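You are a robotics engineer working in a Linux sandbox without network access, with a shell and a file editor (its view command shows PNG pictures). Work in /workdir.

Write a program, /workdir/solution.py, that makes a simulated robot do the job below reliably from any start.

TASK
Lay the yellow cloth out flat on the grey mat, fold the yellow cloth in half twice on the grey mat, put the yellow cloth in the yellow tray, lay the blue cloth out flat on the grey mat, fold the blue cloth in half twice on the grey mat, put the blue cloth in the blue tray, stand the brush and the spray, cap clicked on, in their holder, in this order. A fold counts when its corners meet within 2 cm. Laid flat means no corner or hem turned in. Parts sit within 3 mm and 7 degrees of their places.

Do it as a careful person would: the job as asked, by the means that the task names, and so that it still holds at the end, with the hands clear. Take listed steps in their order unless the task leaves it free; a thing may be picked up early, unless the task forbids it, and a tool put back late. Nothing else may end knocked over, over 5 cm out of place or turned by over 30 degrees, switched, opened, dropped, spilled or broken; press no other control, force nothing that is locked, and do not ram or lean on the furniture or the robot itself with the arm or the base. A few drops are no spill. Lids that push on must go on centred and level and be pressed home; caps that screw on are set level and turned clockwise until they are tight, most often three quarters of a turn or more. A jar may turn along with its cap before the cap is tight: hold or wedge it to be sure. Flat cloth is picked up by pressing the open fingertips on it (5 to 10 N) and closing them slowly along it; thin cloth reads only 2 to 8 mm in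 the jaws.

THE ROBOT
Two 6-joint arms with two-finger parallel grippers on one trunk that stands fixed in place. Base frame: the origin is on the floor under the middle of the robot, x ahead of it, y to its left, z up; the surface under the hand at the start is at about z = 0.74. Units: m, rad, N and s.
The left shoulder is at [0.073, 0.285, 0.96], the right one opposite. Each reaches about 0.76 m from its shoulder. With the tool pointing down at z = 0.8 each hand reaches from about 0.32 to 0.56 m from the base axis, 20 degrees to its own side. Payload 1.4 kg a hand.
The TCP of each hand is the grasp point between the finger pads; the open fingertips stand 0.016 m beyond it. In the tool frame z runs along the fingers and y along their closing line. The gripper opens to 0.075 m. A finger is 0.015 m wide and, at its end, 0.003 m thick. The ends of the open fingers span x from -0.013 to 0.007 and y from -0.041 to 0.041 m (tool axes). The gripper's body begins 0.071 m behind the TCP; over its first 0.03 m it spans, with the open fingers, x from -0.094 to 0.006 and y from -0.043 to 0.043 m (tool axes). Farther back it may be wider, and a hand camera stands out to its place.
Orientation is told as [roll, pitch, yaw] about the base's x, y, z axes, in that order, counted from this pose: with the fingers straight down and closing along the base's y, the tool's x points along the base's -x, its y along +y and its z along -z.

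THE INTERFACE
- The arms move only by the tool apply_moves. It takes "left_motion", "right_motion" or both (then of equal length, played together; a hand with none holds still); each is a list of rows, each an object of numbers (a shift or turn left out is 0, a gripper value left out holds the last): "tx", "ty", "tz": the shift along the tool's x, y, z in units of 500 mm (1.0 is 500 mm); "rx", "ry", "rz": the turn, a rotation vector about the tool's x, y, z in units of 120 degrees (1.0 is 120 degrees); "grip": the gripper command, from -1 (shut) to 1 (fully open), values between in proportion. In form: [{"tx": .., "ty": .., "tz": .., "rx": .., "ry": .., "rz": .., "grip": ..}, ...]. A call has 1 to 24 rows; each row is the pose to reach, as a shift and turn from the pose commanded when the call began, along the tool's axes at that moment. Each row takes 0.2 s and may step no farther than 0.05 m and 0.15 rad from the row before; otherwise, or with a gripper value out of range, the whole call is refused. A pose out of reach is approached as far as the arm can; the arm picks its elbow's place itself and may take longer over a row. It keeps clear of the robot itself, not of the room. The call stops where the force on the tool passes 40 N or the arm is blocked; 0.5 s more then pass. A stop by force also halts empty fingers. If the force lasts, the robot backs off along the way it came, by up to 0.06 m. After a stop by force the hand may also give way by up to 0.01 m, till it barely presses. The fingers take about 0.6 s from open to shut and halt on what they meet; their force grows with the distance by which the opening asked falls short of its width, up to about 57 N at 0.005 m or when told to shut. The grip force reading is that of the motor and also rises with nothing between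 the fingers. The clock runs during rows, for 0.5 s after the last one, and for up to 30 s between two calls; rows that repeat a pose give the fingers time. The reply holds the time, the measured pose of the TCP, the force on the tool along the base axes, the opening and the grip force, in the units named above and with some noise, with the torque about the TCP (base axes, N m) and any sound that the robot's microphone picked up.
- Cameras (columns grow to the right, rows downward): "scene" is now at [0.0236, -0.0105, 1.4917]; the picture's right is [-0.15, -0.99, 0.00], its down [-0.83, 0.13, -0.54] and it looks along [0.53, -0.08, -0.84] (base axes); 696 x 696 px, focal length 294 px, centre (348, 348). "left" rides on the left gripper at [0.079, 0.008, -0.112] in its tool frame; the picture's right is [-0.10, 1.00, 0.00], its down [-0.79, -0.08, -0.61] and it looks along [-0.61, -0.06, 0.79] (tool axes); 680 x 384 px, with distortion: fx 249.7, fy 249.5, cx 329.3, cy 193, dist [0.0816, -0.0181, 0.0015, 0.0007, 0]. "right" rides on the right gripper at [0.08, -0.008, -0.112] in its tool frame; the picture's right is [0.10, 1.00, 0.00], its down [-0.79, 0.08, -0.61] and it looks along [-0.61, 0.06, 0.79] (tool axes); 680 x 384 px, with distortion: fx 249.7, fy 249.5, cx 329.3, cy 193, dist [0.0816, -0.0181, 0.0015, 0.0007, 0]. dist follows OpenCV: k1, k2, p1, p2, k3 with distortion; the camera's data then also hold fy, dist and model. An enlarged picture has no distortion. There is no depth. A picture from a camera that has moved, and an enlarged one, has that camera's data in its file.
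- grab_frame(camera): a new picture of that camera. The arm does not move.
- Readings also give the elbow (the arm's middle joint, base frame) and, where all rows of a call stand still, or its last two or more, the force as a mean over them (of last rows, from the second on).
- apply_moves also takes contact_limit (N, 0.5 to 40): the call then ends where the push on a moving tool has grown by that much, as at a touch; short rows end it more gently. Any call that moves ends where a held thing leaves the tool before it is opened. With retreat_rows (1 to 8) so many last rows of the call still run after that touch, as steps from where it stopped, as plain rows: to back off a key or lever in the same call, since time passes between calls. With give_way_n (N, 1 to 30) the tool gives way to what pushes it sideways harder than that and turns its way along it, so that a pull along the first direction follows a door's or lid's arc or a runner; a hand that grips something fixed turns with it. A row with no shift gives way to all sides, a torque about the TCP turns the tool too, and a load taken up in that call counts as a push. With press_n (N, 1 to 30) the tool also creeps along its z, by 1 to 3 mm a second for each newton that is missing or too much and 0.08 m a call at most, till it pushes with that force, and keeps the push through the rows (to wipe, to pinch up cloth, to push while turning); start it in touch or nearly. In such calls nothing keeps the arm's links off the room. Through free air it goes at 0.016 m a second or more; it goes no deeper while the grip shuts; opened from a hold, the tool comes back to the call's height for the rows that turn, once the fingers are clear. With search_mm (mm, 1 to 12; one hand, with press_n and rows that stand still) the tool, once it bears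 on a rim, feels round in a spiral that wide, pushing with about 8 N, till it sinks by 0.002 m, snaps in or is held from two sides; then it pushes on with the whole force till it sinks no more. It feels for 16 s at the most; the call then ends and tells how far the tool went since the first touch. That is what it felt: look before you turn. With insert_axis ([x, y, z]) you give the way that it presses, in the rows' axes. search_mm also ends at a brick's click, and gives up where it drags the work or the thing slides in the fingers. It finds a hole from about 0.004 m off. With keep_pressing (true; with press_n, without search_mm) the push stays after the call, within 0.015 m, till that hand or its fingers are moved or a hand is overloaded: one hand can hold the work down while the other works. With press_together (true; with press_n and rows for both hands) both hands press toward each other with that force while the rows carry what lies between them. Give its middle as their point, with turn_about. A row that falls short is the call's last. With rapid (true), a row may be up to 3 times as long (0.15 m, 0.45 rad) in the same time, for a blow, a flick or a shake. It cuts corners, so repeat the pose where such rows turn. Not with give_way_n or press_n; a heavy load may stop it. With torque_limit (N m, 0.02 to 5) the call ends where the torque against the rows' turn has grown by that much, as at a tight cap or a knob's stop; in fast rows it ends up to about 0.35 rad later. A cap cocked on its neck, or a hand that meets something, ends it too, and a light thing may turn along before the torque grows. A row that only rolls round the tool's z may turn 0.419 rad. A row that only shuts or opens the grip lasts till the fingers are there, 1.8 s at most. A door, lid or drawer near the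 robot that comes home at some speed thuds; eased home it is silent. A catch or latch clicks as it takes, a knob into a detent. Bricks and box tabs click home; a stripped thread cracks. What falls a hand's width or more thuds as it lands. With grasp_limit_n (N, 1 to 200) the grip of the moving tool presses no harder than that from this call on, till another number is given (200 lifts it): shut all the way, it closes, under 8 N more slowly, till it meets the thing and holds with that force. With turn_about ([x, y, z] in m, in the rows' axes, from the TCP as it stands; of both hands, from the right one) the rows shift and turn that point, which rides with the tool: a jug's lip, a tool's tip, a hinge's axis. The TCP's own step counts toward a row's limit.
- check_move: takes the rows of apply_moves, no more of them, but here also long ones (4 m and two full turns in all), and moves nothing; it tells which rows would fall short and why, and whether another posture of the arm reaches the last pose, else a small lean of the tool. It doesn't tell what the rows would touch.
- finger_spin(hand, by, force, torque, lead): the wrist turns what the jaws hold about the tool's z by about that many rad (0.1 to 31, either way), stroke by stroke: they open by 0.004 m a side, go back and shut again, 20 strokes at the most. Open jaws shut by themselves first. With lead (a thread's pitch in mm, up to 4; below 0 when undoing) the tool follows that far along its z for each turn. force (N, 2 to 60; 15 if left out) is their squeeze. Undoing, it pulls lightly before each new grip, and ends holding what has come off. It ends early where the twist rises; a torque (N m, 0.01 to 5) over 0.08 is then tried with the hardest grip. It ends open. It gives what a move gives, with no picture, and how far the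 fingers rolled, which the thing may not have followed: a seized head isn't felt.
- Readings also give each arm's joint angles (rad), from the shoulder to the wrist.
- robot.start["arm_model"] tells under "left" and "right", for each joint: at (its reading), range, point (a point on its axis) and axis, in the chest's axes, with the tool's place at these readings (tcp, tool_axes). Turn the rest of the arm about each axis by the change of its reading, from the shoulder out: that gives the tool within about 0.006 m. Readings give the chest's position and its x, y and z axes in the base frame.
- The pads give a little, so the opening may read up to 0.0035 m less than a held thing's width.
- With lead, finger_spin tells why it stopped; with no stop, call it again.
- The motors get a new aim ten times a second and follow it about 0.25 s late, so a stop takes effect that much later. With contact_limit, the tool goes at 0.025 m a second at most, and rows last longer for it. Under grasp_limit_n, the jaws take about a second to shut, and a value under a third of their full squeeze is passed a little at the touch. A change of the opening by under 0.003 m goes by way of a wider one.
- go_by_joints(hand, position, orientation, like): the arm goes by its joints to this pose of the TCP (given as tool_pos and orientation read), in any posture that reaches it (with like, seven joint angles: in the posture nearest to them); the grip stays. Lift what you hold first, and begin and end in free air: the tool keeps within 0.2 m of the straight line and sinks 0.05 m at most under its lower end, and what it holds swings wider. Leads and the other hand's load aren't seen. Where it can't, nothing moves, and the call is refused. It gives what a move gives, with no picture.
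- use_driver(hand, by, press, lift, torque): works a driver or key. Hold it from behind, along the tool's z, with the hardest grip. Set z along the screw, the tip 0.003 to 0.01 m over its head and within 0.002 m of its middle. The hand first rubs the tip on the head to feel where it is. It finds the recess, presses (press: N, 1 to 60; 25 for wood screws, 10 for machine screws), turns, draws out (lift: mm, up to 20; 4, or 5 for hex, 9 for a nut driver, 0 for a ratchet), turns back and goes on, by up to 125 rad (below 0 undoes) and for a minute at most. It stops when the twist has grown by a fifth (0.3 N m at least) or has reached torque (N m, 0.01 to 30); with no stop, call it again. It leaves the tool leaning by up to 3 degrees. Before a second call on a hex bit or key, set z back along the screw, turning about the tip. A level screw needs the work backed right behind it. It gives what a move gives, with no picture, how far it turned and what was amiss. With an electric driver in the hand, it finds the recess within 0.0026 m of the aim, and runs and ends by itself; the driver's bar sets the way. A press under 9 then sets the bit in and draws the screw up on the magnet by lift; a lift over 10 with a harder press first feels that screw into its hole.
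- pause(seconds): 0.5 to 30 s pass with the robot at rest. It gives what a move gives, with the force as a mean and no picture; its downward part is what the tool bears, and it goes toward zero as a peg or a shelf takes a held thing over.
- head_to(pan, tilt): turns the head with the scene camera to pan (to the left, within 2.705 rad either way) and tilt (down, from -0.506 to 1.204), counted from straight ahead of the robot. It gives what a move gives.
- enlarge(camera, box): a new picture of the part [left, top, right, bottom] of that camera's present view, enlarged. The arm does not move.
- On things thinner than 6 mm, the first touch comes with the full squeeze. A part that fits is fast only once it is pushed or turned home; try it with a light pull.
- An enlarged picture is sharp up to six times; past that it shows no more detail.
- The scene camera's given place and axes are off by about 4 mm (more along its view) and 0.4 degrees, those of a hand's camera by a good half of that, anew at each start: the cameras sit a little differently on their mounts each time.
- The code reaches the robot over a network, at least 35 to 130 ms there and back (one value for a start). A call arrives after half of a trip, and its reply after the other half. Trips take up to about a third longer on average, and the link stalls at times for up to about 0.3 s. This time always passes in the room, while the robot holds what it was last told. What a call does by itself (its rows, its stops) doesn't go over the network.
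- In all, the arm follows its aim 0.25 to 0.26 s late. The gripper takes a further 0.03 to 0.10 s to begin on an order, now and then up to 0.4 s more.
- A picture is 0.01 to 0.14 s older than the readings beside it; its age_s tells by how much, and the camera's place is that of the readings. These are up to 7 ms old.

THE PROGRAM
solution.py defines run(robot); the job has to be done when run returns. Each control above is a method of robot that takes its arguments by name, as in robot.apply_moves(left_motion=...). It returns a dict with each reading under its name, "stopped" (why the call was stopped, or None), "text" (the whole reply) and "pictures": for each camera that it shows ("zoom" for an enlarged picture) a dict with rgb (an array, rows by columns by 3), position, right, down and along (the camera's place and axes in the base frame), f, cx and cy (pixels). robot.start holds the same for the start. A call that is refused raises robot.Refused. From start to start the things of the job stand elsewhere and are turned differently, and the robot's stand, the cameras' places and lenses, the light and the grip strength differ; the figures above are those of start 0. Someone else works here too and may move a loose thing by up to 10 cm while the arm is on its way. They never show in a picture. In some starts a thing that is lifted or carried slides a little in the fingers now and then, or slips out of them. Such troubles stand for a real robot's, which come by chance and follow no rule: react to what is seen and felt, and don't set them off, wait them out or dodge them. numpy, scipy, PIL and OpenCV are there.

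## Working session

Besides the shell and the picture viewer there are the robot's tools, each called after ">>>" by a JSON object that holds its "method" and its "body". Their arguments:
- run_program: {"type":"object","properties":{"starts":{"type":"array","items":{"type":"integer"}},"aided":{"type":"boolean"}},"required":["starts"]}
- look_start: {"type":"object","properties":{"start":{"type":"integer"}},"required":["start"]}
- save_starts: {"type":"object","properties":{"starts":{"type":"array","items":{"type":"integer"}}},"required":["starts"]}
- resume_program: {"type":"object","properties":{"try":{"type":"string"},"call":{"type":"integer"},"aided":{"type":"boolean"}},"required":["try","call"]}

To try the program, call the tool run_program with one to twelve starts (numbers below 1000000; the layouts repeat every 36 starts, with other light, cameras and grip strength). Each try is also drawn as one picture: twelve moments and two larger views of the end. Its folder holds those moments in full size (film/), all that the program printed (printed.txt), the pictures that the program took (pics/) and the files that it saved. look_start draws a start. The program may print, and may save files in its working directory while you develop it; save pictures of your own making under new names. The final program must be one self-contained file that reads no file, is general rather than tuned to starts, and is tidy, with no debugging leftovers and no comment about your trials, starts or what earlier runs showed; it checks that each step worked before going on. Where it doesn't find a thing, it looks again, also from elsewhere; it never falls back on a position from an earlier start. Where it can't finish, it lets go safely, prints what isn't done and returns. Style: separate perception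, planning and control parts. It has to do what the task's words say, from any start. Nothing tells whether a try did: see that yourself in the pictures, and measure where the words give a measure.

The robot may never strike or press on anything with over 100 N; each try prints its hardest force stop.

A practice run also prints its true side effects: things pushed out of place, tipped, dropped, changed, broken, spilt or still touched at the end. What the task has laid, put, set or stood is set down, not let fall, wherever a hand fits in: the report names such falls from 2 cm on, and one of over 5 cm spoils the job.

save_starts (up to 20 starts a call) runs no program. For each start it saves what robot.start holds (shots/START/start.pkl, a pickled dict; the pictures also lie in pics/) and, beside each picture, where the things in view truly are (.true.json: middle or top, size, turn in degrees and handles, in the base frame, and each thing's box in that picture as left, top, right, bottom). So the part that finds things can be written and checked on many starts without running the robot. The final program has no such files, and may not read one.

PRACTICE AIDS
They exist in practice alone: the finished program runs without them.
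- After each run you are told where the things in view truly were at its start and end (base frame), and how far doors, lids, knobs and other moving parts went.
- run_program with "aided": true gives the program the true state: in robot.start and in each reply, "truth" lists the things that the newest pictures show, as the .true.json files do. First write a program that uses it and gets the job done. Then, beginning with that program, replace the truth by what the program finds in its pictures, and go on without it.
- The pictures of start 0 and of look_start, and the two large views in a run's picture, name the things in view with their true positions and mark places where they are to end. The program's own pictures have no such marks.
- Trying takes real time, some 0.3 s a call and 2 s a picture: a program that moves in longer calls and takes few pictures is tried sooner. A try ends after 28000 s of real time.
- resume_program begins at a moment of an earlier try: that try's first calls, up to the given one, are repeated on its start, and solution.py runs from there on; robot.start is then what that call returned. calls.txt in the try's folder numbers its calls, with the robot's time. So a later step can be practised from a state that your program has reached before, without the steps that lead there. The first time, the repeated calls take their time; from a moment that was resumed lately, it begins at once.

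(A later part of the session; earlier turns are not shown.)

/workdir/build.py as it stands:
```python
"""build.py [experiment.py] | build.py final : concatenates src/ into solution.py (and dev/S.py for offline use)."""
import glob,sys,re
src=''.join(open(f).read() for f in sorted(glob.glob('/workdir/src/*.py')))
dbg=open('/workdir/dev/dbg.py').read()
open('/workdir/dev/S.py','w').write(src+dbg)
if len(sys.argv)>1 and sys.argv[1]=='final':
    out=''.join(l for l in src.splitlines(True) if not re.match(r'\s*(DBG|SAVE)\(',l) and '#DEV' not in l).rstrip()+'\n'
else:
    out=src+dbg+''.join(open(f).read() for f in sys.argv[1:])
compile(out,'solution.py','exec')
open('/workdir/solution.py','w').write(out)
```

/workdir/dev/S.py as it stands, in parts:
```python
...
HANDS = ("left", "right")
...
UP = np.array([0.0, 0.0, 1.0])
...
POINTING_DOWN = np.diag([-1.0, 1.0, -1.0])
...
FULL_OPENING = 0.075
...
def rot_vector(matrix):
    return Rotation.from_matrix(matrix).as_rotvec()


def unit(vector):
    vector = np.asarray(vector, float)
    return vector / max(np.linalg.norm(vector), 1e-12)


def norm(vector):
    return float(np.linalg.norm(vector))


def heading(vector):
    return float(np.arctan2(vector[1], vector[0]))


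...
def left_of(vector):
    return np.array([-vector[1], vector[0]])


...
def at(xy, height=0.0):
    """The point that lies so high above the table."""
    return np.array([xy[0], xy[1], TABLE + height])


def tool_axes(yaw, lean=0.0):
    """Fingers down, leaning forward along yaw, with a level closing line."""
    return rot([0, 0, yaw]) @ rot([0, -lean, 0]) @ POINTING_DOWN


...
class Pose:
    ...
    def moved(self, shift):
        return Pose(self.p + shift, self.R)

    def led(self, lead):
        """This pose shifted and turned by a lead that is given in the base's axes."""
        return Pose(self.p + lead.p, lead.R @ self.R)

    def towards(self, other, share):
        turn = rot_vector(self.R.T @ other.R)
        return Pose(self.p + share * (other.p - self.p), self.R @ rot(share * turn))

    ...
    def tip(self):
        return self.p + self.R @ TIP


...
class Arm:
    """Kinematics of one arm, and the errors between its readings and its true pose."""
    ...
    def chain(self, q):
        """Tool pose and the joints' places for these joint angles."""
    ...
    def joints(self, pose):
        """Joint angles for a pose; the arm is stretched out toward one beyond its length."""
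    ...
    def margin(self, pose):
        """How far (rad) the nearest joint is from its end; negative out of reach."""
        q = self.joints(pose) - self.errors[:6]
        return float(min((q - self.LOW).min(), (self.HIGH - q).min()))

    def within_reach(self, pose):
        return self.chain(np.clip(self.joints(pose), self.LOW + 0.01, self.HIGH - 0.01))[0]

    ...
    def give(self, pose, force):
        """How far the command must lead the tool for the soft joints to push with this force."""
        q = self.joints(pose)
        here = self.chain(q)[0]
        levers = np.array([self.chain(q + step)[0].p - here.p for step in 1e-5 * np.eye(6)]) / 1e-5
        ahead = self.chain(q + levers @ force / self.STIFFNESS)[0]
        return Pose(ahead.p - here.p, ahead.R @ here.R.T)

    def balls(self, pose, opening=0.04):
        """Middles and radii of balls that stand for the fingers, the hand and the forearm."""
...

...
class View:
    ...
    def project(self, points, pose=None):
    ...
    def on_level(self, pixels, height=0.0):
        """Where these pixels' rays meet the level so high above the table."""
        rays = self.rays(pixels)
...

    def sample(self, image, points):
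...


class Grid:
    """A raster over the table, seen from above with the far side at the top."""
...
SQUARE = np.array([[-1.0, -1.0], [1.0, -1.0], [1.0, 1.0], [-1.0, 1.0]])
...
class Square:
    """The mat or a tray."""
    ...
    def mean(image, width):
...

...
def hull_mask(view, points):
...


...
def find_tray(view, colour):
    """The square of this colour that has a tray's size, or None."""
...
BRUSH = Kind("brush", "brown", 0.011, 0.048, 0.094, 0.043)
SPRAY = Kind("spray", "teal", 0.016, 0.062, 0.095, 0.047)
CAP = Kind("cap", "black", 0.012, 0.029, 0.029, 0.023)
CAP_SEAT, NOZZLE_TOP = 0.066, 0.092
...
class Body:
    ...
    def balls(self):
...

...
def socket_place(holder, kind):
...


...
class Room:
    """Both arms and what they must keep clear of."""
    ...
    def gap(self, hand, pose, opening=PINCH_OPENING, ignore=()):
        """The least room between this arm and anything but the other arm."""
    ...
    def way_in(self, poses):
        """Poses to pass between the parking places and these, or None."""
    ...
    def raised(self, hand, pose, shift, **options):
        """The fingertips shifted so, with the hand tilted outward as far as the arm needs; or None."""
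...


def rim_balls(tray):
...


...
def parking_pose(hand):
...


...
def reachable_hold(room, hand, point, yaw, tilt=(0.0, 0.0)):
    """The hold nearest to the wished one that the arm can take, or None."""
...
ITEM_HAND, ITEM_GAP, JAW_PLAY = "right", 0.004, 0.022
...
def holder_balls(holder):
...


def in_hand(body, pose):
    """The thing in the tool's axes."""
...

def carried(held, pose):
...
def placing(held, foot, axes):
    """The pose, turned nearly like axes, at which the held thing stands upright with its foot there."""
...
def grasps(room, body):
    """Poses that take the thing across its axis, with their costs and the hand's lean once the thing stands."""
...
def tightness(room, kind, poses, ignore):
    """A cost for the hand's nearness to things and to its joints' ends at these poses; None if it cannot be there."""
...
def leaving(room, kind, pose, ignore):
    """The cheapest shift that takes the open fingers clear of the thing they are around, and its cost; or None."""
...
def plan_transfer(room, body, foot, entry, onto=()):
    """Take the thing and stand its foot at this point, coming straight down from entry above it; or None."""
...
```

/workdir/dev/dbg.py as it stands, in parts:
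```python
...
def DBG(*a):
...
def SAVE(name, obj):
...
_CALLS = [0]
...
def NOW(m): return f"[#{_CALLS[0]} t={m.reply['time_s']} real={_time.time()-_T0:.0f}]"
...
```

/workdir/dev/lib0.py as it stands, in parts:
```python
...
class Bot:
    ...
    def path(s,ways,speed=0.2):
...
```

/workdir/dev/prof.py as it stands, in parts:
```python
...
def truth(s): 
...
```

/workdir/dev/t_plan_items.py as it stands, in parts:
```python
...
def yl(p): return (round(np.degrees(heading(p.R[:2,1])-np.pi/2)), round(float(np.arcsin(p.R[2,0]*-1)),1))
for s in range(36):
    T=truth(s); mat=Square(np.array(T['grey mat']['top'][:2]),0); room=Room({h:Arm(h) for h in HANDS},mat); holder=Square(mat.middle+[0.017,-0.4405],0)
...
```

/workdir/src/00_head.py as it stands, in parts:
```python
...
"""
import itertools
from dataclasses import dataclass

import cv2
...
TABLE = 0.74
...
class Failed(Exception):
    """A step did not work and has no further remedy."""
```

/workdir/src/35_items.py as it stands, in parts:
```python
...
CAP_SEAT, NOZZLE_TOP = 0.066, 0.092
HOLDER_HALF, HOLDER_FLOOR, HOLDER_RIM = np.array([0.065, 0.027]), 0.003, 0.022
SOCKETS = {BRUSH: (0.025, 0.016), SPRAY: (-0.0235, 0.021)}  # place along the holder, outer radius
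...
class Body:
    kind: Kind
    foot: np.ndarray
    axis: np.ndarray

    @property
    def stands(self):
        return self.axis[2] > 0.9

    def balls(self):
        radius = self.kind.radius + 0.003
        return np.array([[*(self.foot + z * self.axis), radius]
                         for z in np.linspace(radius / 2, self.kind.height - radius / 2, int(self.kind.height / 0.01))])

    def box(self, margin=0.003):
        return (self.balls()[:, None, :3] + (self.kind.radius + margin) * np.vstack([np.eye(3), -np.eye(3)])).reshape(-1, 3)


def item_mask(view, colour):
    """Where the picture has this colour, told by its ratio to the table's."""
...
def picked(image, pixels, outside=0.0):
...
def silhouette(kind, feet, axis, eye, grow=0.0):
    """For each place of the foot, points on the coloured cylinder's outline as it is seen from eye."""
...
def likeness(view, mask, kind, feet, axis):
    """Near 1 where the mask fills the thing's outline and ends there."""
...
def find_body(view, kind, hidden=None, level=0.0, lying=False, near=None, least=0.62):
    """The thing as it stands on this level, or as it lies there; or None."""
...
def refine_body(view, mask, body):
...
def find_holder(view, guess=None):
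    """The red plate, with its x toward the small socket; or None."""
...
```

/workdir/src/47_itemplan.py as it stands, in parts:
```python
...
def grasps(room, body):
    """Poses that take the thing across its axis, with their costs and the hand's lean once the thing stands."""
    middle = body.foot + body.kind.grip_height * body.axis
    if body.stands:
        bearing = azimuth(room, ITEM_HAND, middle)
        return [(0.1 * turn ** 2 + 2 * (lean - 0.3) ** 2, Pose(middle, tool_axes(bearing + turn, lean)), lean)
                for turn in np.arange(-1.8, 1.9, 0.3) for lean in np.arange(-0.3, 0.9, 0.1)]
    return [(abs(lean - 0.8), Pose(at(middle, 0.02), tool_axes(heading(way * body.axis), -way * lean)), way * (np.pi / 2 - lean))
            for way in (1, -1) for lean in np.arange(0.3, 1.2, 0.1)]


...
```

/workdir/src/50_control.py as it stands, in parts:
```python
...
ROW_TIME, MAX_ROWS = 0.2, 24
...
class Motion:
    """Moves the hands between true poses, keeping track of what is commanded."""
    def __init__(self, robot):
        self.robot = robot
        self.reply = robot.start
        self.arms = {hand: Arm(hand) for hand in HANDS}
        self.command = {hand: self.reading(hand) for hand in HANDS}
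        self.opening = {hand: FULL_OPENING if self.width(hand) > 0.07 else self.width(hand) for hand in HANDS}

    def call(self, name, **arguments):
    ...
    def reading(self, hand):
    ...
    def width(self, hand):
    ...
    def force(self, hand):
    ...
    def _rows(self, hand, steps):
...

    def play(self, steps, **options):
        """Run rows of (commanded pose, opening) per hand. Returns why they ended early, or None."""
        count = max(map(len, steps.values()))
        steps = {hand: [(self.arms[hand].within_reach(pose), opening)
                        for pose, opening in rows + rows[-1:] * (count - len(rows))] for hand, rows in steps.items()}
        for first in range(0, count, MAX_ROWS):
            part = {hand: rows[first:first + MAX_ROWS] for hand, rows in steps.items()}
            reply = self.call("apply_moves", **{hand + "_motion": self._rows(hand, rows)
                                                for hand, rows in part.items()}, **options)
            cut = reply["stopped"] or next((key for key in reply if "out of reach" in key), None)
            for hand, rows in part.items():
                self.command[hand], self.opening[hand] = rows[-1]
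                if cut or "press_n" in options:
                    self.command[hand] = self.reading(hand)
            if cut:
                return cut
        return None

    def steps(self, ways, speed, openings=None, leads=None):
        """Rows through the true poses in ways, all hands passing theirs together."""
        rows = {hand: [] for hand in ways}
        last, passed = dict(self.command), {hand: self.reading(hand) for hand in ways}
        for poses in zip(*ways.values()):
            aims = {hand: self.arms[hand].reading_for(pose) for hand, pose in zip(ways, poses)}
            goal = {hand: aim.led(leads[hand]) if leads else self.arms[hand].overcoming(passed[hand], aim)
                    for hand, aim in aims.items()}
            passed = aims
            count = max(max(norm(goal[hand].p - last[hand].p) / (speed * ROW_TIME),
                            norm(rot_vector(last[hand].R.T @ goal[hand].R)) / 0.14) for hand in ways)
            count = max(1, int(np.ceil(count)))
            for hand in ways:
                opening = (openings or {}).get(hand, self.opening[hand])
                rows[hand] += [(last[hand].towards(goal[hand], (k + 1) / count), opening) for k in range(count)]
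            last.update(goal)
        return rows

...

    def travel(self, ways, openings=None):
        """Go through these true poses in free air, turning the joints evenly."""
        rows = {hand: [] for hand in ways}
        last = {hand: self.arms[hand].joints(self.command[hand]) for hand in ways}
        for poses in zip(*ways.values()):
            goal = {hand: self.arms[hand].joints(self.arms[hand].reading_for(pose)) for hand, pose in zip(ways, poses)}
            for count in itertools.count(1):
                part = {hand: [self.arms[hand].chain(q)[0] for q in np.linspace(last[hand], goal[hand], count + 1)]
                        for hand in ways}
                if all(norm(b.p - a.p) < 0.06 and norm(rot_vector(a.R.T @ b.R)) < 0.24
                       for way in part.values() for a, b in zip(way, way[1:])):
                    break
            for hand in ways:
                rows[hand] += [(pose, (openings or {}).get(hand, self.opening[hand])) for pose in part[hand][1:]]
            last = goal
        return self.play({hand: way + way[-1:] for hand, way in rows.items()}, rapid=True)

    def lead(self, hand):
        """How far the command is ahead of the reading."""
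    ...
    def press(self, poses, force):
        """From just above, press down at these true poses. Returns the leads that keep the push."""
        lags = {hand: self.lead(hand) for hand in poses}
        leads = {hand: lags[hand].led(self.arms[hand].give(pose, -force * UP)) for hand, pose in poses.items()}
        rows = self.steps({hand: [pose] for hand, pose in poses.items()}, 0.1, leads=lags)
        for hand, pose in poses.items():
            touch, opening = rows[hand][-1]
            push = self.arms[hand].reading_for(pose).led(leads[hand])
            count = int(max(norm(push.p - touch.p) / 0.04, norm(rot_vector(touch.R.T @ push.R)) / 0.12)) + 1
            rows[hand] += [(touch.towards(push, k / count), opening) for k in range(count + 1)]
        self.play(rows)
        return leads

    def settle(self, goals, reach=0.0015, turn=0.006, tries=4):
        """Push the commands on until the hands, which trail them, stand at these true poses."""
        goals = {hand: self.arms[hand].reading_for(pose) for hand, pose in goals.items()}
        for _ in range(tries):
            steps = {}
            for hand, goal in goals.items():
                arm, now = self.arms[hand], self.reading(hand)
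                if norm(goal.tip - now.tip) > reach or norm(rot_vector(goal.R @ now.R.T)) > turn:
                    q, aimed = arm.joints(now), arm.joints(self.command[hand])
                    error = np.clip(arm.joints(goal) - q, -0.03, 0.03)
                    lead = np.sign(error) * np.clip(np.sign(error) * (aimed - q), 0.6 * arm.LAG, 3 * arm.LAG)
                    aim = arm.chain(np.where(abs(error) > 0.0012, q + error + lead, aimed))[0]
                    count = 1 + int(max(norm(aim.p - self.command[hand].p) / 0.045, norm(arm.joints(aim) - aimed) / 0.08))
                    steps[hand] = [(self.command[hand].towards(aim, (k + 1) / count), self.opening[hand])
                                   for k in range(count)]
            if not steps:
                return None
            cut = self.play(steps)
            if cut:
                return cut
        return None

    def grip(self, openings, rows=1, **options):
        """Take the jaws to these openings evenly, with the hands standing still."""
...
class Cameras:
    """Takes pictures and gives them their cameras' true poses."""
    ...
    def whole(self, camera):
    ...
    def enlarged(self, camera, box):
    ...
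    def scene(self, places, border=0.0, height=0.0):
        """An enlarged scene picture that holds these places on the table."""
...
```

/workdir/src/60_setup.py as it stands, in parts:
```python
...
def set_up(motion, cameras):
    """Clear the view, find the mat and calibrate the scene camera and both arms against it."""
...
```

```bash
cd /workdir && cat > /tmp/a.py <<'E'
import sys; sys.path.insert(0,'/workdir/dev')
from prof import *
for s in (5,18,35):
    T=truth(s); mat=Square(np.array(T['grey mat']['top'][:2]),0); room=Room({h:Arm(h) for h in HANDS},mat)
    B={k:Body(k,at(T[n]['centre']),UP) for n,k in (('dust brush',BRUSH),('screen spray',SPRAY),('spray cap',CAP)) if n in T}
    print(s,mat.middle,{k.name:b.foot[:2] for k,b in B.items()})
    for nm,b in (('cap',B[CAP]),('on',Body(CAP,at(B[SPRAY].foot,CAP_SEAT),UP)),('above',Body(CAP,at(B[SPRAY].foot,CAP_SEAT+0.04),UP))):
        ok=[(round(lean,1),round(np.degrees(heading(g.R[:2,1])-np.pi/2)),round(room.arms['right'].margin(g),2),round(room.gap('right',g)*1e3)) for c,g,lean in grasps(room,b) if (leaving(room,CAP,g,()) if nm!='above' else tightness(room,CAP,[g],()) is not None)]
        print('  ',nm,len(ok),sorted(set(float(o[0]) for o in ok)),ok[:3])
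    b=B[CAP]; print(sorted([(round(min(room.arms['right'].margin(g),room.gap('right',g)*10),3),round(float(lean),1),round(np.degrees(heading(g.R[:2,1])-np.pi/2))) for c,g,lean in grasps(room,b)])[-5:])
E
python3 /tmp/a.py
```

```text
5 [0.383 0.01 ] {'brush': array([ 0.297, -0.468]), 'spray': array([ 0.231, -0.522]), 'cap': array([ 0.254, -0.343])}
   cap 0 [] []
   on 114 [-0.3, -0.2, -0.1, 0.0, 0.1, 0.2, 0.3, 0.4, 0.5, 0.6, 0.7, 0.8] [(np.float64(-0.3), -156, 0.59, 21), (np.float64(-0.2), -156, 0.53, 20), (np.float64(-0.1), -156, 0.48, 19)]
   above 141 [-0.3, -0.2, -0.1, 0.0, 0.1, 0.2, 0.3, 0.4, 0.5, 0.6, 0.7, 0.8] [(np.float64(-0.3), -156, 0.59, 44), (np.float64(-0.2), -156, 0.53, 43), (np.float64(-0.1), -156, 0.48, 42)]
[(np.float64(0.096), -0.2, -81), (np.float64(0.096), -0.2, 73), (np.float64(0.112), -0.3, -81), (np.float64(0.112), -0.3, -64), (np.float64(0.112), -0.3, 73)]
18 [0.433 0.06 ] {'brush': array([ 0.292, -0.349]), 'spray': array([ 0.338, -0.423]), 'cap': array([ 0.269, -0.402])}
   cap 10 [-0.3, -0.2] [(np.float64(-0.3), -60, 0.82, 16), (np.float64(-0.3), -43, 0.77, 15), (np.float64(-0.2), -43, 0.82, 5)]
   on 138 [-0.3, -0.2, -0.1, 0.0, 0.1, 0.2, 0.3, 0.4, 0.5, 0.6, 0.7, 0.8] [(np.float64(-0.3), -127, 0.57, 27), (np.float64(-0.2), -127, 0.51, 31), (np.float64(-0.1), -127, 0.46, 35)]
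   above 144 [-0.3, -0.2, -0.1, 0.0, 0.1, 0.2, 0.3, 0.4, 0.5, 0.6, 0.7, 0.8] [(np.float64(-0.3), -127, 0.57, 46), (np.float64(-0.2), -127, 0.51, 53), (np.float64(-0.1), -127, 0.46, 61)]
[(np.float64(0.119), -0.2, 60), (np.float64(0.146), -0.3, 43), (np.float64(0.148), -0.3, -43), (np.float64(0.154), -0.3, 60), (np.float64(0.163), -0.3, -60)]
35 [0.433 0.11 ] {'brush': array([ 0.26 , -0.215]), 'spray': array([ 0.336, -0.431]), 'cap': array([ 0.258, -0.374])}
   cap 1 [-0.3] [(np.float64(-0.3), 48, 0.6, 6)]
   on 136 [-0.3, -0.2, -0.1, 0.0, 0.1, 0.2, 0.3, 0.4, 0.5, 0.6, 0.7, 0.8] [(np.float64(-0.3), -129, 0.56, 27), (np.float64(-0.2), -129, 0.51, 30), (np.float64(-0.1), -129, 0.46, 36)]
   above 144 [-0.3, -0.2, -0.1, 0.0, 0.1, 0.2, 0.3, 0.4, 0.5, 0.6, 0.7, 0.8] [(np.float64(-0.3), -129, 0.56, 47), (np.float64(-0.2), -129, 0.51, 54), (np.float64(-0.1), -129, 0.46, 62)]
[(np.float64(0.099), -0.3, -55), (np.float64(0.112), -0.3, -89), (np.float64(0.112), -0.3, -72), (np.float64(0.112), -0.3, 65), (np.float64(0.112), -0.3, 83)]
```

```bash
cd /workdir && sed -i 's/for lean in np.arange(-0.3, 0.9, 0.1)\]/for lean in np.arange(-0.6, 0.9, 0.1)]/' src/47_itemplan.py && python3 build.py && sed -i 's/for s in range(36):/for s in map(int,sys.argv[1:]):/' dev/t_plan_items.py && python3 dev/t_plan_items.py 5 18 35 21 32; python3 - <<'E'
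import sys; sys.path.insert(0,'/workdir/dev')
from prof import *
s=5; T=truth(s); mat=Square(np.array(T['grey mat']['top'][:2]),0); room=Room({h:Arm(h) for h in HANDS},mat)
for lean in (-0.3,-0.4,-0.5,-0.6):
    g=Pose(at([0.254,-0.343],0.023),tool_axes(0,lean)); sh=-g.R[:,2]*0.036
    print(lean,[(round(room.arms['right'].margin(p),2),round(room.gap('right',p)*1e3)) for p in (g,g.moved(sh),g.moved(0.036*UP),g.moved(0.08*UP))],room.way_in({'right':g.moved(sh)}))
E
```

```text
5 ((16, 0.3), (15, 0.3), 35) ((5, -0.5), (-1, -0.5), 90) ((-18, 0.1), (-5, 0.1), 35) 6.4
18 ((40, -0.1), (41, -0.1), 35) None ((-41, 0.3), (-12, 0.3), 35) 5.9
35 ((40, -0.3), (65, -0.3), 35) ((48, -0.4), (26, -0.4), 115) ((-43, 0.3), (-5, 0.3), 35) 7.1
21 ((44, 0.2), (30, 0.2), 35) ((40, -0.4), (11, -0.4), 91) ((-58, 0.1), (-5, 0.1), 35) 6.7
32 ((-34, 0.4), (-35, 0.4), 35) ((-43, -0.2), (-38, -0.2), 71) ((13, 0.2), (-2, 0.2), 35) 6.7
-0.3 [(0.76, -8), (0.7, 26), (0.71, 24), (0.54, 54)] []
-0.4 [(0.74, 6), (0.6, 37), (0.62, 32), (0.46, 55)] []
-0.5 [(0.63, 19), (0.49, 50), (0.52, 41), (0.37, 54)] []
-0.6 [(0.53, 32), (0.39, 61), (0.43, 51), (0.29, 53)] []
```

```bash
cd /workdir && cat > /tmp/a.py <<'E'
import sys; sys.path.insert(0,'/workdir/dev')
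from prof import *
import S
s=18; T=truth(s); mat=Square(np.array(T['grey mat']['top'][:2]),0); room=Room({h:Arm(h) for h in HANDS},mat); holder=Square(mat.middle+[0.017,-0.4405],0)
room.things['holder']=holder_balls(holder)
B={k:Body(k,at(T[n]['centre']),UP) for n,k in (('dust brush',BRUSH),('screen spray',SPRAY),('spray cap',CAP)) if n in T}
B[BRUSH]=Body(BRUSH,at(socket_place(holder,BRUSH),0.003),UP)
for k,b in B.items(): room.things[k.name]=b.balls()
for c,g,lean in grasps(room,B[CAP]):
    l=leaving(room,CAP,g,('cap',))
    if l: print(round(c,2),round(lean,1),round(np.degrees(heading(g.R[:2,1])-np.pi/2)),l,room.way_in({'right':g.moved(l[1])}))
oc=S.carrying
def cc(*a):
    r=oc(*a); print('carrying',bool(r)); return r
S.carrying=cc
print(plan_transfer(room,B[CAP],at(B[SPRAY].foot,CAP_SEAT),0.04,('spray',)))
E
python3 /tmp/a.py
```

```text
None
```

```bash
cd /workdir && python3 - <<'E'
s=open('src/00_head.py').read()
s=s.replace("import itertools\n","import itertools\nimport re\n")
open('src/00_head.py','w').write(s)
s=open('src/50_control.py').read()
a=s.index('    def play('); b=s.index('    def steps(')
s=s[:a]+'''    def _short_rows(self, rows, scale):
        """The rows cut up so that none steps too far, each with the number of the row that it came from."""
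        last, result = self.command, []
        for number, row in enumerate(rows):
            poses = {hand: self.arms[hand].within_reach(pose) for hand, (pose, _) in row.items()}
            count = 1 + int(max(max(norm(pose.p - last[hand].p) / 0.049, norm(rot_vector(last[hand].R.T @ pose.R)) / 0.147)
                                for hand, pose in poses.items()) / scale)
            result += [(number, {hand: (last[hand].towards(pose, (k + 1) / count), row[hand][1]) for hand, pose in poses.items()})
                       for k in range(count)]
            last = poses
        return result

    def play(self, steps, persist=False, **options):
        """Run rows of (commanded pose, opening) per hand. Returns why they ended early, or None.

        With persist they go on after a row that falls short or in which the jaws come up empty.
        """
        rows = [{hand: way[min(k, len(way) - 1)] for hand, way in steps.items()} for k in range(max(map(len, steps.values())))]
        while rows:
            short = self._short_rows(rows, 3 if options.get("rapid") else 1)
            numbers, part = zip(*short[:MAX_ROWS])
            reply = self.call("apply_moves", **{hand + "_motion": self._rows(hand, [row[hand] for row in part])
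                                                for hand in steps}, **options)
            cut = reply["stopped"] or " ".join(f"{key} {reply[key]}" for key in reply if "out of reach" in key)
            row = re.search(r"row (\\d+)", cut)
            done = int(np.clip(int(row.group(1)), 1, len(part))) if row else len(part)
            for hand in steps:
                self.command[hand], self.opening[hand] = part[done - 1][hand]
                if reply["stopped"] or f"{hand} hand" in cut:
                    self.command[hand] = self.reading(hand)
                    self.adrift[hand] |= not reply["stopped"]
            if cut and not (persist and ("out of reach" in cut or "left the tool" in cut)):
                return cut
            rows = rows[numbers[done - 1] + 1:] if cut else [row for _, row in short[MAX_ROWS:]]
        return None

    def resume_command(self, hand):
        """After a row has fallen short, command the present pose anew so that it is known again."""
        if self.adrift[hand]:
            command = self.command[hand]
            angles = Rotation.from_matrix(command.R @ POINTING_DOWN).as_euler("xyz")
            try:
                self.call("go_by_joints", hand=hand, position=command.p.tolist(), orientation=angles.tolist(),
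                          like=list(self.reply[hand + "_joint angles"]))
                self.adrift[hand] = False
            except self.robot.Refused:
                pass

'''+s[b:]
s=s.replace('''        self.opening = {hand: FULL''','''        self.adrift = dict.fromkeys(HANDS, False)
        self.opening = {hand: FULL''')
s=s.replace('''            count = int(max(norm(push.p - touch.p) / 0.04, norm(rot_vector(touch.R.T @ push.R)) / 0.12)) + 1
            rows[hand] += [(touch.towards(push, k / count), opening) for k in range(count + 1)]
''','''            rows[hand] += [(touch, opening), (push, opening)]
''')
s=s.replace('''                    aim = arm.chain(np.where(abs(error) > 0.0012, q + error + lead, aimed))[0]
                    count = 1 + int(max(norm(aim.p - self.command[hand].p) / 0.045, norm(arm.joints(aim) - aimed) / 0.08))
                    steps[hand] = [(self.command[hand].towards(aim, (k + 1) / count), self.opening[hand])
                                   for k in range(count)]
''','''                    aim = arm.chain(np.where(abs(error) > min(0.0012, reach), q + error + lead, aimed))[0]
                    steps[hand] = [(aim, self.opening[hand])]
''')
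s=s.replace('''    def travel(self, ways, openings=None):''','''    def travel(self, ways, openings=None, **options):''').replace('''for hand, way in rows.items()}, rapid=True)''','''for hand, way in rows.items()}, rapid=True, **options)''')
s+='''
    def close_up(self, hand, points):
        """An enlarged picture from a hand that holds these points."""
        wide = self.whole(hand)
        pixels, size = wide.project(points), np.array(wide.rgb.shape[1::-1])
        half = size / 2 * np.clip((np.ptp(pixels, axis=0) / size).max(), 0.25, 0.7)
        middle = np.clip((pixels.min(0) + pixels.max(0)) / 2, half, size - half)
        return self.enlarged(hand, [*(middle - half), *(middle + half)])


def by_hand(way):
    """A list of poses per hand, from a list of steps that each give every hand's pose."""
    return {hand: [step[hand] for step in way] for hand in way[0]}


class Hands:
    """Takes the hands between their parking places and the work."""

    def __init__(self, motion, cameras, room):
        self.motion, self.cameras, self.room = motion, cameras, room

    def approach(self, poses, openings=None):
        """Whether the hands got from their parking places to these poses."""
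        via = self.room.way_in(poses)
        return via is not None and not self.motion.travel(by_hand(via + [poses]), openings, persist=True)

    def park(self, hands, rise=0.0):
        motion, poses = self.motion, {hand: self.motion.pose(hand) for hand in hands}
        if rise:
            poses = {hand: self.room.raised(hand, pose, rise * UP) or pose.moved(rise * UP) for hand, pose in poses.items()}
            motion.move(by_hand([poses]), speed=0.15, persist=True)
        parked, via = {hand: parking_pose(hand) for hand in hands}, self.room.way_in(poses)
        if via is None and len(hands) > 1:
            for hand in sorted(hands, key=lambda hand: poses[hand].p[0]):
                self.park([hand])
            return
        motion.travel(by_hand((via or []) + [parked]), persist=True)
        for hand in hands:
            motion.resume_command(hand)
'''
open('src/50_control.py','w').write(s)
s=open('src/35_items.py').read()
s=s.replace('''    def balls(self):
        radius = self.kind.radius + 0.003''','''    @property
    def middle(self):
        """Of its coloured cylinder."""
        return self.foot + self.axis * self.kind.coloured / 2

    def balls(self):
        radius = self.kind.radius + 0.003''')
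s+='''
def stands_in(view, kind, place):
    """Whether the thing's colour shows upright over the rim of the socket at this place."""
    mask, side = item_mask(view, kind.colour), left_of(unit(place - view.pose.p[:2]))
    inside, outside = (picked(mask, view.project([at(place + way * reach * side, z) for way in (-1, 1)
                                                  for z in np.linspace(0.022, 0.036, 5)])).mean()
                       for reach in (kind.radius - 0.007, kind.radius + 0.006))
    return inside - outside > 0.45


def cap_gap(view, spray):
    """How far the cap stands above its seat on the spray; None if it is not on it."""
    cap = find_body(view, CAP, level=spray.foot[2] - TABLE + CAP_SEAT, near=(spray.foot, 0.03), least=0.5)
    if cap is None:
        return None
    sight, shift = cap.middle - view.pose.p, cap.foot[:2] - spray.foot[:2]
    if abs(shift @ left_of(unit(sight[:2]))) > 0.005:
        return None
    return float(shift @ unit(sight[:2]) * -sight[2] / norm(sight[:2]))


def clutter_balls(view, known):
    """Low balls for whatever dark thing lies on the table besides the known ones."""
    mask = item_mask(view, "black")
    for body in known:
        mask &= 1 - hull_mask(view, body.box(0.006))
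    grid = Grid(view.on_level(np.array(mask.shape[::-1]) / 2), 0.3, 0.008)
    points = grid.points(0.01)[view.sample(cv2.erode(mask, np.ones((7, 7), np.uint8)), grid.points(0.01)) > 0]
    return np.c_[points, np.full(len(points), 0.008)]

'''
open('src/35_items.py','w').write(s)
E
cat > src/75_itemhand.py <<'E'
# ----------------------------------------------------------------------------
# Control: taking and setting down round things
# ----------------------------------------------------------------------------

class ItemHand(Hands):
    """Works with one hand, and takes the last millimetres from that hand's camera."""

    NUDGES = 0.0015 * np.array([[0, 0], [0, 0], [1, 0], [-1, 0], [0, 1], [0, -1]])

    def pose(self):
        return self.motion.pose(ITEM_HAND)

    def move(self, *poses, **options):
        return self.motion.move({ITEM_HAND: poses}, **options)

    def settle(self, pose, reach):
        self.motion.settle({ITEM_HAND: pose}, reach=reach, turn=0.008, tries=5)

    def grips(self, kind):
        return abs(self.motion.width(ITEM_HAND) - 2 * kind.radius) < 0.006

    def sight(self, body, reach=0.015):
        """The thing as the hand's camera sees it near where it is thought to be, or None."""
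        view = self.cameras.close_up(ITEM_HAND, body.box(0.01))
        level = body.foot[2] - TABLE if body.stands else 0.0
        seen = find_body(view, body.kind, level=level, lying=not body.stands, near=(body.middle, reach), least=0.45)
        SIGHT(self, view, body, seen)  #DEV
        return seen

    def take(self, body, plan):
        """Grasp the thing. Returns it in the tool's axes, or None with the hand drawn back."""
        opening = 2 * body.kind.radius + JAW_PLAY
        seen = self.approach({ITEM_HAND: plan.before}, {ITEM_HAND: opening}) and self.sight(body)
        if not seen:
            return None
        shift = seen.middle - body.middle
        cut = self.move(plan.before.moved(shift), plan.grasp.moved(shift), speed=0.1)
        self.settle(plan.grasp.moved(shift), 0.0012)
        seen = None if cut else self.sight(seen, 0.006)
        if seen:
            self.settle(plan.grasp.moved(seen.middle - body.middle), 0.001)
            held = in_hand(seen, self.pose())
            self.motion.grip({ITEM_HAND: 2 * body.kind.radius + 0.005})
            self.motion.grip({ITEM_HAND: 0.0})
            DBG(' took', body.kind.name, (held.foot * 1e3).round(1), held.axis.round(3), STATE(self.motion))
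            if self.grips(body.kind):
                return Body(body.kind, held.foot * [1, 0, 1], unit(held.axis * [1, 0, 1]))
            self.motion.grip({ITEM_HAND: opening})
        self.move(plan.before.moved(shift), speed=0.1)
        return None

    def look_at_held(self, held):
        """The held thing where the camera sees its foot now."""
        body = carried(held, self.pose())
        view = self.cameras.close_up(ITEM_HAND, body.box(0.01))
        seen = refine_body(view, item_mask(view, held.kind.colour), body)
        SIGHT(self, view, body, seen, 'held')  #DEV
        return held

    def set_in(self, held, axes, find_place, floor, stages):
        """Lower the held thing's foot onto the floor, pausing at the stages above it. Returns that pose, or None."""
        above = self.pose()
        for nudge in self.NUDGES:
            if not self.grips(held.kind):
                return None
            held, place = self.look_at_held(held), find_place()
            if place is None:
                return None
            end = placing(held, at(place + nudge, floor), axes)
            self.move(end.moved((above.p - end.p) * UP), speed=0.05)
            for height in stages:
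                self.move(end.moved((height - floor) * UP), speed=0.03)
                DBG('  stage0', height, ((self.pose().p - end.p) * 1e3).round(1), STATE(self.motion))
                self.settle(end.moved((height - floor) * UP), 0.0006)
                DBG('  stage', height, ((self.pose().p - end.p) * 1e3).round(1), STATE(self.motion))
            self.move(end.moved(-0.002 * UP), speed=0.02)
            DBG('  down', ((self.pose().p - end.p) * 1e3).round(1), STATE(self.motion))
            self.look_at_held(held)  #DEV
            if self.pose().p[2] - end.p[2] < 0.007:
                return end
            self.move(above, speed=0.05)
        return None

    def push(self, pose, force):
        """Press straight down from this pose, and ease off again."""
        arm, start = self.motion.arms[ITEM_HAND], self.motion.command[ITEM_HAND]
        for f in (5, 10, 15, 20, 25):  #DEV
            self.motion.play({ITEM_HAND: [(start.led(arm.give(pose, -f * UP)), 0.0)]})  #DEV
            DBG('  push', f, ((self.pose().p - pose.p) * 1e3).round(1), STATE(self.motion))
        self.motion.play({ITEM_HAND: [(start.led(arm.give(pose, -share * force * UP)), 0.0) for share in (1.0, 1.0, 0.6, 0.3, 0.1)]})
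        DBG('  pushed', force, ((self.pose().p - pose.p) * 1e3).round(1), STATE(self.motion))

    def release(self, kind, pose, after):
        """Take the sideways load off the thing, open, and draw the fingers clear."""
        now = self.pose()
        self.motion.grip({ITEM_HAND: 2 * kind.radius + 0.004})
        self.motion.grip({ITEM_HAND: 2 * kind.radius + JAW_PLAY})
        DBG('  released', ((self.pose().p - now.p) * 1e3).round(1), STATE(self.motion))
        self.move(now.moved(after), speed=0.1)

    def transfer(self, body, plan, find_place, floor, stages, force=0.0):
        """Take the thing to its place, or else back to where it was. Returns whether it got there."""
        held = self.take(body, plan)
        end = None
        if held:
            start = self.pose()
            self.move(*plan.way, speed=0.15)
            DBG(' carried', STATE(self.motion))
            end = self.set_in(held, plan.way[-1].R, find_place, floor, stages)
            if end:
                if force:
                    self.push(end, force)
                self.release(body.kind, end, plan.after)
            elif self.grips(body.kind):
                self.move(*plan.way[::-1], start.moved(0.01 * UP), speed=0.15)
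                self.move(start.moved(-0.002 * UP), speed=0.03)
                self.release(body.kind, start, plan.before.p - plan.grasp.p)
        self.park([ITEM_HAND])
        return bool(end)


E
cat > src/85_itemjob.py <<'E'
# ----------------------------------------------------------------------------
# The job: brush, cap and spray
# ----------------------------------------------------------------------------

class ItemJob:
    """Stands the brush and the capped spray in their holder."""

    ATTEMPTS = 5
    CAP_FORCE = 30.0

    def __init__(self, motion, cameras, room):
        self.cameras, self.room, self.hand = cameras, room, ItemHand(motion, cameras, room)
        self.holder, self.bodies, self.view = None, {}, None

    def note(self, view):
        """Enter the holder and the things that this picture shows, unless they are known already."""
        self.holder = self.holder or find_holder(view)
        for kind in (BRUSH, SPRAY, CAP):
            if kind in self.bodies:
                continue
            hidden = np.zeros(view.rgb.shape[:2], np.uint8)
            for body in self.bodies.values():
                hidden |= hull_mask(view, body.box(0.0)) * (kind is CAP)
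            if self.holder and kind in SOCKETS and stands_in(view, kind, socket_place(self.holder, kind)):
                body = Body(kind, at(socket_place(self.holder, kind), HOLDER_FLOOR), UP)
            else:
                body = find_body(view, kind, hidden, least=0.75 if kind is CAP else 0.55)
            if body:
                self.bodies[kind] = body

    def look(self):
        """Find what the scene camera shows, and keep the arms clear of it from now on."""
        self.view = self.cameras.scene(self.room.mat.place([[-0.22, -0.1], [0.22, -0.1], [-0.22, -0.64], [0.2, -0.64]]))
        self.bodies = {}
        self.note(self.view)
        self.enter()
        SAVE('items', self.view)
        DBG('look', {k.name: TRUTH(self.hand, b) for k, b in self.bodies.items()}, NOW(self.hand.motion))

    def enter(self):
        things = {kind.name: body.balls() for kind, body in self.bodies.items()}
        things["clutter"] = clutter_balls(self.view, self.bodies.values())
        things["holder"] = holder_balls(self.holder) if self.holder else []
        for name in (BRUSH.name, SPRAY.name, CAP.name, "clutter", "holder"):
            self.room.things.pop(name, None)
        self.room.things.update({name: balls for name, balls in things.items() if len(balls)})

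    def find(self, *kinds):
        """Look for these things and the holder: from the head, then with the arm aside, then from the hand."""
        self.look()
        for x, y, yaw in ((-0.12, -0.12, 0.5), (-0.1, -0.3, -0.6), (-0.12, -0.48, 0.2)):
            if self.holder and all(kind in self.bodies for kind in kinds):
                break
            point = np.maximum(at(self.room.mat.place([x, y]), 0.26), [0.3, -1.0, 0.0])
            hold = reachable_hold(self.room, ITEM_HAND, point, yaw)
            if hold and self.hand.approach({ITEM_HAND: hold.pose()}, {ITEM_HAND: FULL_OPENING}):
                self.note(self.cameras.scene(self.room.mat.place([0.0, -0.37]), 0.3))
                self.note(self.cameras.whole(ITEM_HAND))
                self.enter()
            self.hand.park([ITEM_HAND])
        missing = [kind.name for kind in kinds if kind not in self.bodies] + ["holder"] * (not self.holder)
        if missing:
            raise Failed("not found: " + ", ".join(missing))
        return [self.bodies[kind] for kind in kinds]

    def socket_seen(self, kind):
        corners = self.holder.place(SQUARE * (HOLDER_HALF + 0.01))
        view = self.cameras.close_up(ITEM_HAND, [at(corner) for corner in corners])
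        holder = find_holder(view, self.holder)
        SAVE('holder', view)
        DBG('  holder', holder and (((holder.middle - self.holder.middle) * 1e3).round(1), round(np.degrees(holder.yaw), 1)))
        return socket_place(holder or self.holder, kind)

    def set_aside(self, body):
        """Stand a thing on the empty mat, where the hand has room. Returns whether it was moved."""
        for offset in itertools.product((-0.04, 0.05, -0.1), (-0.11, -0.03)):
            place = self.room.mat.place(offset)
            if all(norm(other.foot[:2] - place) > 0.085 for other in self.bodies.values()):
                plan = plan_transfer(self.room, body, at(place), 0.03)
                if plan:
                    return self.hand.transfer(body, plan, lambda: place, 0.0, ())
        return False

    def make_room(self, body):
        """Set the thing aside, or else the nearest other one that stands free."""
        free = [other for other in self.bodies.values() if other.foot[2] < TABLE + 0.001 or not other.stands]
        if not any(self.set_aside(other) for other in sorted(free, key=lambda other: norm(other.foot - body.foot))):
            raise Failed(f"the hand has no way to the {body.kind.name}")

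    def stand_in_holder(self, kind):
        for attempt in range(self.ATTEMPTS + 1):
            body, = self.find(kind)
            socket = socket_place(self.holder, kind)
            if body.stands and norm(body.foot[:2] - socket) < 0.003:
                return
            if attempt < self.ATTEMPTS:
                plan = plan_transfer(self.room, body, at(socket, HOLDER_FLOOR), HOLDER_RIM + 0.012)
                if plan:
                    self.hand.transfer(body, plan, lambda: self.socket_seen(kind), HOLDER_FLOOR, [HOLDER_RIM + 0.003])
                else:
                    self.make_room(body)
        raise Failed(f"the {kind.name} does not stand in the holder")

    def put_cap_on(self):
        for attempt in range(self.ATTEMPTS + 1):
            spray, = self.find(SPRAY)
            gap = cap_gap(self.cameras.scene(spray.foot[:2], 0.03, 0.11), spray)
            DBG('cap gap', gap)
            if gap is not None:
                return
            if attempt < self.ATTEMPTS:
                spray, cap = self.find(SPRAY, CAP)
                plan = plan_transfer(self.room, cap, spray.foot + CAP_SEAT * UP, NOZZLE_TOP - CAP_SEAT + 0.014, [SPRAY.name])

                def spray_seen():
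                    seen = self.hand.sight(spray)
                    return seen and seen.foot[:2]

                if plan:
                    self.hand.transfer(cap, plan, spray_seen, CAP_SEAT, [NOZZLE_TOP + 0.003, 0.083], self.CAP_FORCE)
                else:
                    self.make_room(cap)
        raise Failed("the cap is not on the spray")


E
cat >> dev/dbg.py <<'E'
def STATE(m, hs=('right',)):
    def tipz(h): p = m.pose(h); return round(((p.tip[2] - TABLE) - 0.005 * abs(p.R[2, 0])) * 1e3, 1)
    return ' | '.join(f"{h[0]} {m.pose(h).tip[:2].round(3)} z={tipz(h)} tilt={np.degrees(m.pose(h).R[2,1]):.1f} w={m.width(h)*1e3:.1f} g={m.reply[h+'_gripper_force']:.0f} F={m.force(h).round(0)}" for h in hs) + f" t={m.reply['time_s']} #{_CALLS[0]}"
_NAMES = {'brush': 'dust brush', 'spray': 'screen spray', 'cap': 'spray cap'}
def TRUTH(hand, b):
    T = getattr(hand.motion, 'truth', {}); t = T.get(_NAMES[b.kind.name])
    if not t or 'grey mat' not in T: return (b.foot - [0, 0, TABLE]).round(4).tolist()
    c = np.array(t['centre']) + np.r_[hand.room.mat.middle - T['grey mat']['top'][:2], 0]
    return f"err{((b.foot + b.axis * t['size'][2] / 2 - c) * 1e3).round(1).tolist()} tilt{t.get('tilt')}"
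def SIGHT(hand, view, body, seen, tag='sight'):
    im = view.rgb.copy()
    for b, col in ((body, (0, 255, 0)), (seen, (255, 0, 255))):
        for p in view.project(silhouette(b.kind, b.foot, b.axis, view.pose.p)) if b else (): cv2.circle(im, tuple(np.round(np.clip(p, -9, 999)).astype(int).tolist()), 2, col, -1)
    SAVE(f'{tag}_{body.kind.name}', im); SAVE(f'{tag}_{body.kind.name}', view)
    DBG(' ', tag, body.kind.name, 'expected', TRUTH(hand, body), 'seen', seen and (((seen.foot - body.foot) * 1e3).round(1).tolist(), TRUTH(hand, seen), round(float(likeness(view, item_mask(view, body.kind.colour), body.kind, seen.foot, seen.axis)), 2)))
E
cat > dev/e10.py <<'E'
def run(robot):
    try:
        m = Motion(robot); c = Cameras(m); mat = set_up(m, c); room = Room(m.arms, mat); DBG(mat, NOW(m)); c.whole('scene')
        room.things['blue tray'] = rim_balls(find_tray(c.scene(mat.place([[-0.24, -0.08], [0.25, -0.47]])), 'blue'))
        a = m.lead('left'); m.adrift['left'] = True; m.resume_command('left'); DBG('resume', m.adrift, a.p, m.lead('left').p, NOW(m))
        job = ItemJob(m, c, room); job.ATTEMPTS = 2
        for step in (lambda: job.stand_in_holder(BRUSH), job.put_cap_on, lambda: job.stand_in_holder(SPRAY)):
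            try: step(); DBG('STEP OK', NOW(m))
            except Failed as e: DBG('FAILED', e)
    except Exception:
        import traceback; DBG(traceback.format_exc())
E
python3 build.py dev/e10.py; cat src/60_setup.py | head -5; grep -n "go_by_joints" -r runs/0*/calls.txt | head -3
```

```text
def sighting_poses(arm, mat):
    """Hand poses of varied posture from which the camera sees most of the mat."""
    wishes = [(-0.16, 0.08, 0.20, 0.1, 0.15), (-0.08, 0.07, 0.15, 1.3, 0.15), (-0.05, 0.10, 0.13, 0.7, 0.45),
              (-0.14, -0.04, 0.16, 0.0, 0.35), (-0.02, 0.00, 0.13, 1.0, 0.10), (-0.12, 0.02, 0.21, 0.6, 0.20),
runs/004_start0/calls.txt:1:1 1.9 s go_by_joints
runs/020_start0/calls.txt:39:39 50.4 s go_by_joints
runs/020_start13/calls.txt:44:44 58.2 s go_by_joints
```

>>> {"method": "run_program", "body": {"starts": [0,5,18], "aided": true}}

```text
start 0: the program ran to its end; ended at 331 s after 374 calls; force stops 0; side effects: none; picture: runs/022_start0/film.png
truly, at the start (base frame, m): yellow cloth middle [0.34, 0.263, 0.753]; grey mat top [0.433, 0.01, 0.74], turned -90.0 degrees; yellow tray top [0.573, 0.282, 0.744], turned -90.0 degrees; blue cloth middle [0.4, -0.291, 0.752]; blue tray top [0.573, -0.262, 0.744], turned -90.0 degrees; screen spray middle [0.371, -0.538, 0.786], turned -27.0 degrees; dust brush middle [0.495, -0.501, 0.787], turned 123.0 degrees; spray cap middle [0.325, -0.314, 0.754], turned 64.0 degrees; parcel box right front ear middle [0.297, -0.701, 0.741], turned to -0.0 degrees (shut 90.0, open 0.0); parcel box inner wall middle [0.418, -0.648, 0.741], turned to -0.0 degrees (shut 90.0, open 0.0); mended phone middle [0.468, -0.565, 0.748], turned -174.0 degrees; parcel box wall top middle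 [0.418, -0.675, 0.741], turned to -0.0 degrees (shut 90.0, open 0.0); parcel box front wall middle [0.418, -0.703, 0.741], turned to -0.0 degrees (shut 90.0, open 0.0); parcel box right side middle [0.297, -0.793, 0.741], turned to 0.0 degrees (shut 90.0, open 0.0); parcel box middle [0.418, -0.793, 0.741], turned -180.0 degrees
truly, at the end (base frame, m): yellow cloth middle [0.34, 0.263, 0.753]; grey mat top [0.433, 0.01, 0.74], turned -90.0 degrees; yellow tray top [0.573, 0.282, 0.744], turned -90.0 degrees; blue cloth middle [0.401, -0.291, 0.751]; blue tray top [0.573, -0.262, 0.744], turned -90.0 degrees; screen spray middle [0.428, -0.43, 0.79], turned -9.0 degrees; dust brush middle [0.477, -0.429, 0.791], turned 148.0 degrees; spray cap middle [0.323, -0.314, 0.754], turned 66.0 degrees
truly, parts that move: parcel box right front ear turns from 90 (shut) to 0 (open) degrees: -0 at the start, -0 to -0 on the way, -0 at the end; parcel box inner wall turns from 90 (shut) to 0 (open) degrees: -0 at the start, -0 to -0 on the way, -0 at the end; parcel box wall top turns from 90 (shut) to 0 (open) degrees: -0 at the start, -0 to -0 on the way, -0 at the end; parcel box front wall turns from 90 (shut) to 0 (open) degrees: -0 at the start, -0 to -0 on the way, -0 at the end; parcel box right side turns from 90 (shut) to 0 (open) degrees: 0 at the start, 0 to 0 on the way, 0 at the end; parcel box left front ear turns from 90 (shut) to 0 (open) degrees: -0 at the start, -0 to -0 on the way, -0 at the end; parcel box left side turns from 90 (shut) to 0 (open) degrees: 0 at the start, 0 to 0 on the way, 0 at the end

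start 5: the program ran to its end; ended at 163 s after 162 calls; force stops 0; side effects: none; picture: runs/022_start5/film.png
truly, at the start (base frame, m): yellow cloth middle [0.307, 0.305, 0.754]; grey mat top [0.383, 0.01, 0.74], turned -90.0 degrees; yellow tray top [0.523, 0.282, 0.744], turned -90.0 degrees; blue cloth middle [0.35, -0.291, 0.752]; blue tray top [0.523, -0.262, 0.744], turned -90.0 degrees; screen spray middle [0.231, -0.522, 0.786], turned 78.0 degrees; dust brush middle [0.297, -0.468, 0.787], turned 169.0 degrees; spray cap middle [0.254, -0.343, 0.754], turned -115.0 degrees; parcel box right front ear middle [0.247, -0.701, 0.741], turned to -0.0 degrees (shut 90.0, open 0.0); parcel box inner wall middle [0.368, -0.648, 0.741], turned to -0.0 degrees (shut 90.0, open 0.0); mended phone middle [0.418, -0.565, 0.748], turned -174.0 degrees; parcel box wall top middle [0.368, -0.675, 0.741], turned to -0.0 degrees (shut 90.0, open 0.0); parcel box front wall middle [0.368, -0.703, 0.741], turned to -0.0 degrees (shut 90.0, open 0.0); parcel box right side middle [0.247, -0.793, 0.741], turned to 0.0 degrees (shut 90.0, open 0.0); yellow tray middle [0.523, 0.282, 0.75], turned -90.0 degrees; parcel box middle [0.368, -0.793, 0.741], turned -180.0 degrees
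truly, at the end (base frame, m): yellow cloth middle [0.307, 0.305, 0.754]; grey mat top [0.383, 0.01, 0.74], turned -90.0 degrees; yellow tray top [0.523, 0.282, 0.744], turned -90.0 degrees; blue cloth middle [0.349, -0.293, 0.749]; blue tray top [0.523, -0.262, 0.744], turned -90.0 degrees; screen spray middle [0.38, -0.43, 0.79], turned 92.0 degrees; dust brush middle [0.427, -0.43, 0.791], turned 168.0 degrees; spray cap middle [0.251, -0.343, 0.754], turned -115.0 degrees; yellow tray middle [0.523, 0.282, 0.75], turned -90.0 degrees
truly, parts that move: parcel box right front ear turns from 90 (shut) to 0 (open) degrees: -0 at the start, -0 to -0 on the way, -0 at the end; parcel box inner wall turns from 90 (shut) to 0 (open) degrees: -0 at the start, -0 to -0 on the way, -0 at the end; parcel box wall top turns from 90 (shut) to 0 (open) degrees: -0 at the start, -0 to -0 on the way, -0 at the end; parcel box front wall turns from 90 (shut) to 0 (open) degrees: -0 at the start, -0 to -0 on the way, -0 at the end; parcel box right side turns from 90 (shut) to 0 (open) degrees: 0 at the start, 0 to 0 on the way, 0 at the end; parcel box left front ear turns from 90 (shut) to 0 (open) degrees: -0 at the start, -0 to -0 on the way, -0 at the end; parcel box left side turns from 90 (shut) to 0 (open) degrees: 0 at the start, 0 to 0 on the way, 0 at the end

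start 18: the program ran to its end; ended at 216 s after 191 calls; force stops 0; side effects: none; picture: runs/022_start18/film.png
truly, at the start (base frame, m): yellow cloth middle [0.354, 0.324, 0.754]; grey mat top [0.433, 0.06, 0.74], turned -90.0 degrees; yellow tray top [0.573, 0.332, 0.744], turned -90.0 degrees; blue cloth middle [0.4, -0.241, 0.752]; blue tray top [0.573, -0.212, 0.744], turned -90.0 degrees; screen spray middle [0.338, -0.423, 0.786], turned -16.0 degrees; dust brush middle [0.292, -0.349, 0.787], turned 158.0 degrees; spray cap middle [0.269, -0.402, 0.754], turned 160.0 degrees; blue tray middle [0.573, -0.212, 0.75], turned -90.0 degrees; mended phone middle [0.468, -0.515, 0.748], turned -174.0 degrees
truly, at the end (base frame, m): yellow cloth middle [0.354, 0.324, 0.754]; grey mat top [0.433, 0.06, 0.74], turned -90.0 degrees; yellow tray top [0.573, 0.332, 0.744], turned -90.0 degrees; blue cloth middle [0.401, -0.243, 0.751]; blue tray top [0.573, -0.212, 0.744], turned -90.0 degrees; screen spray middle [0.429, -0.38, 0.79], turned -22.0 degrees; dust brush middle [0.478, -0.38, 0.791], turned 159.0 degrees; spray cap middle [0.429, -0.38, 0.827], turned 155.0 degrees; mended phone middle [0.468, -0.515, 0.748], turned -174.0 degrees
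truly, parts that move: parcel box inner wall turns from 90 (shut) to 0 (open) degrees: -0 at the start, -0 to -0 on the way, -0 at the end; parcel box wall top turns from 90 (shut) to 0 (open) degrees: -0 at the start, -0 to -0 on the way, -0 at the end; parcel box right front ear turns from 90 (shut) to 0 (open) degrees: -0 at the start, -0 to -0 on the way, -0 at the end; parcel box front wall turns from 90 (shut) to 0 (open) degrees: -0 at the start, -0 to -0 on the way, -0 at the end; parcel box left front ear turns from 90 (shut) to 0 (open) degrees: -0 at the start, -0 to -0 on the way, -0 at the end; parcel box right side turns from 90 (shut) to 0 (open) degrees: 0 at the start, 0 to 0 on the way, 0 at the end; parcel box left side turns from 90 (shut) to 0 (open) degrees: 0 at the start, 0 to 0 on the way, 0 at the end
```

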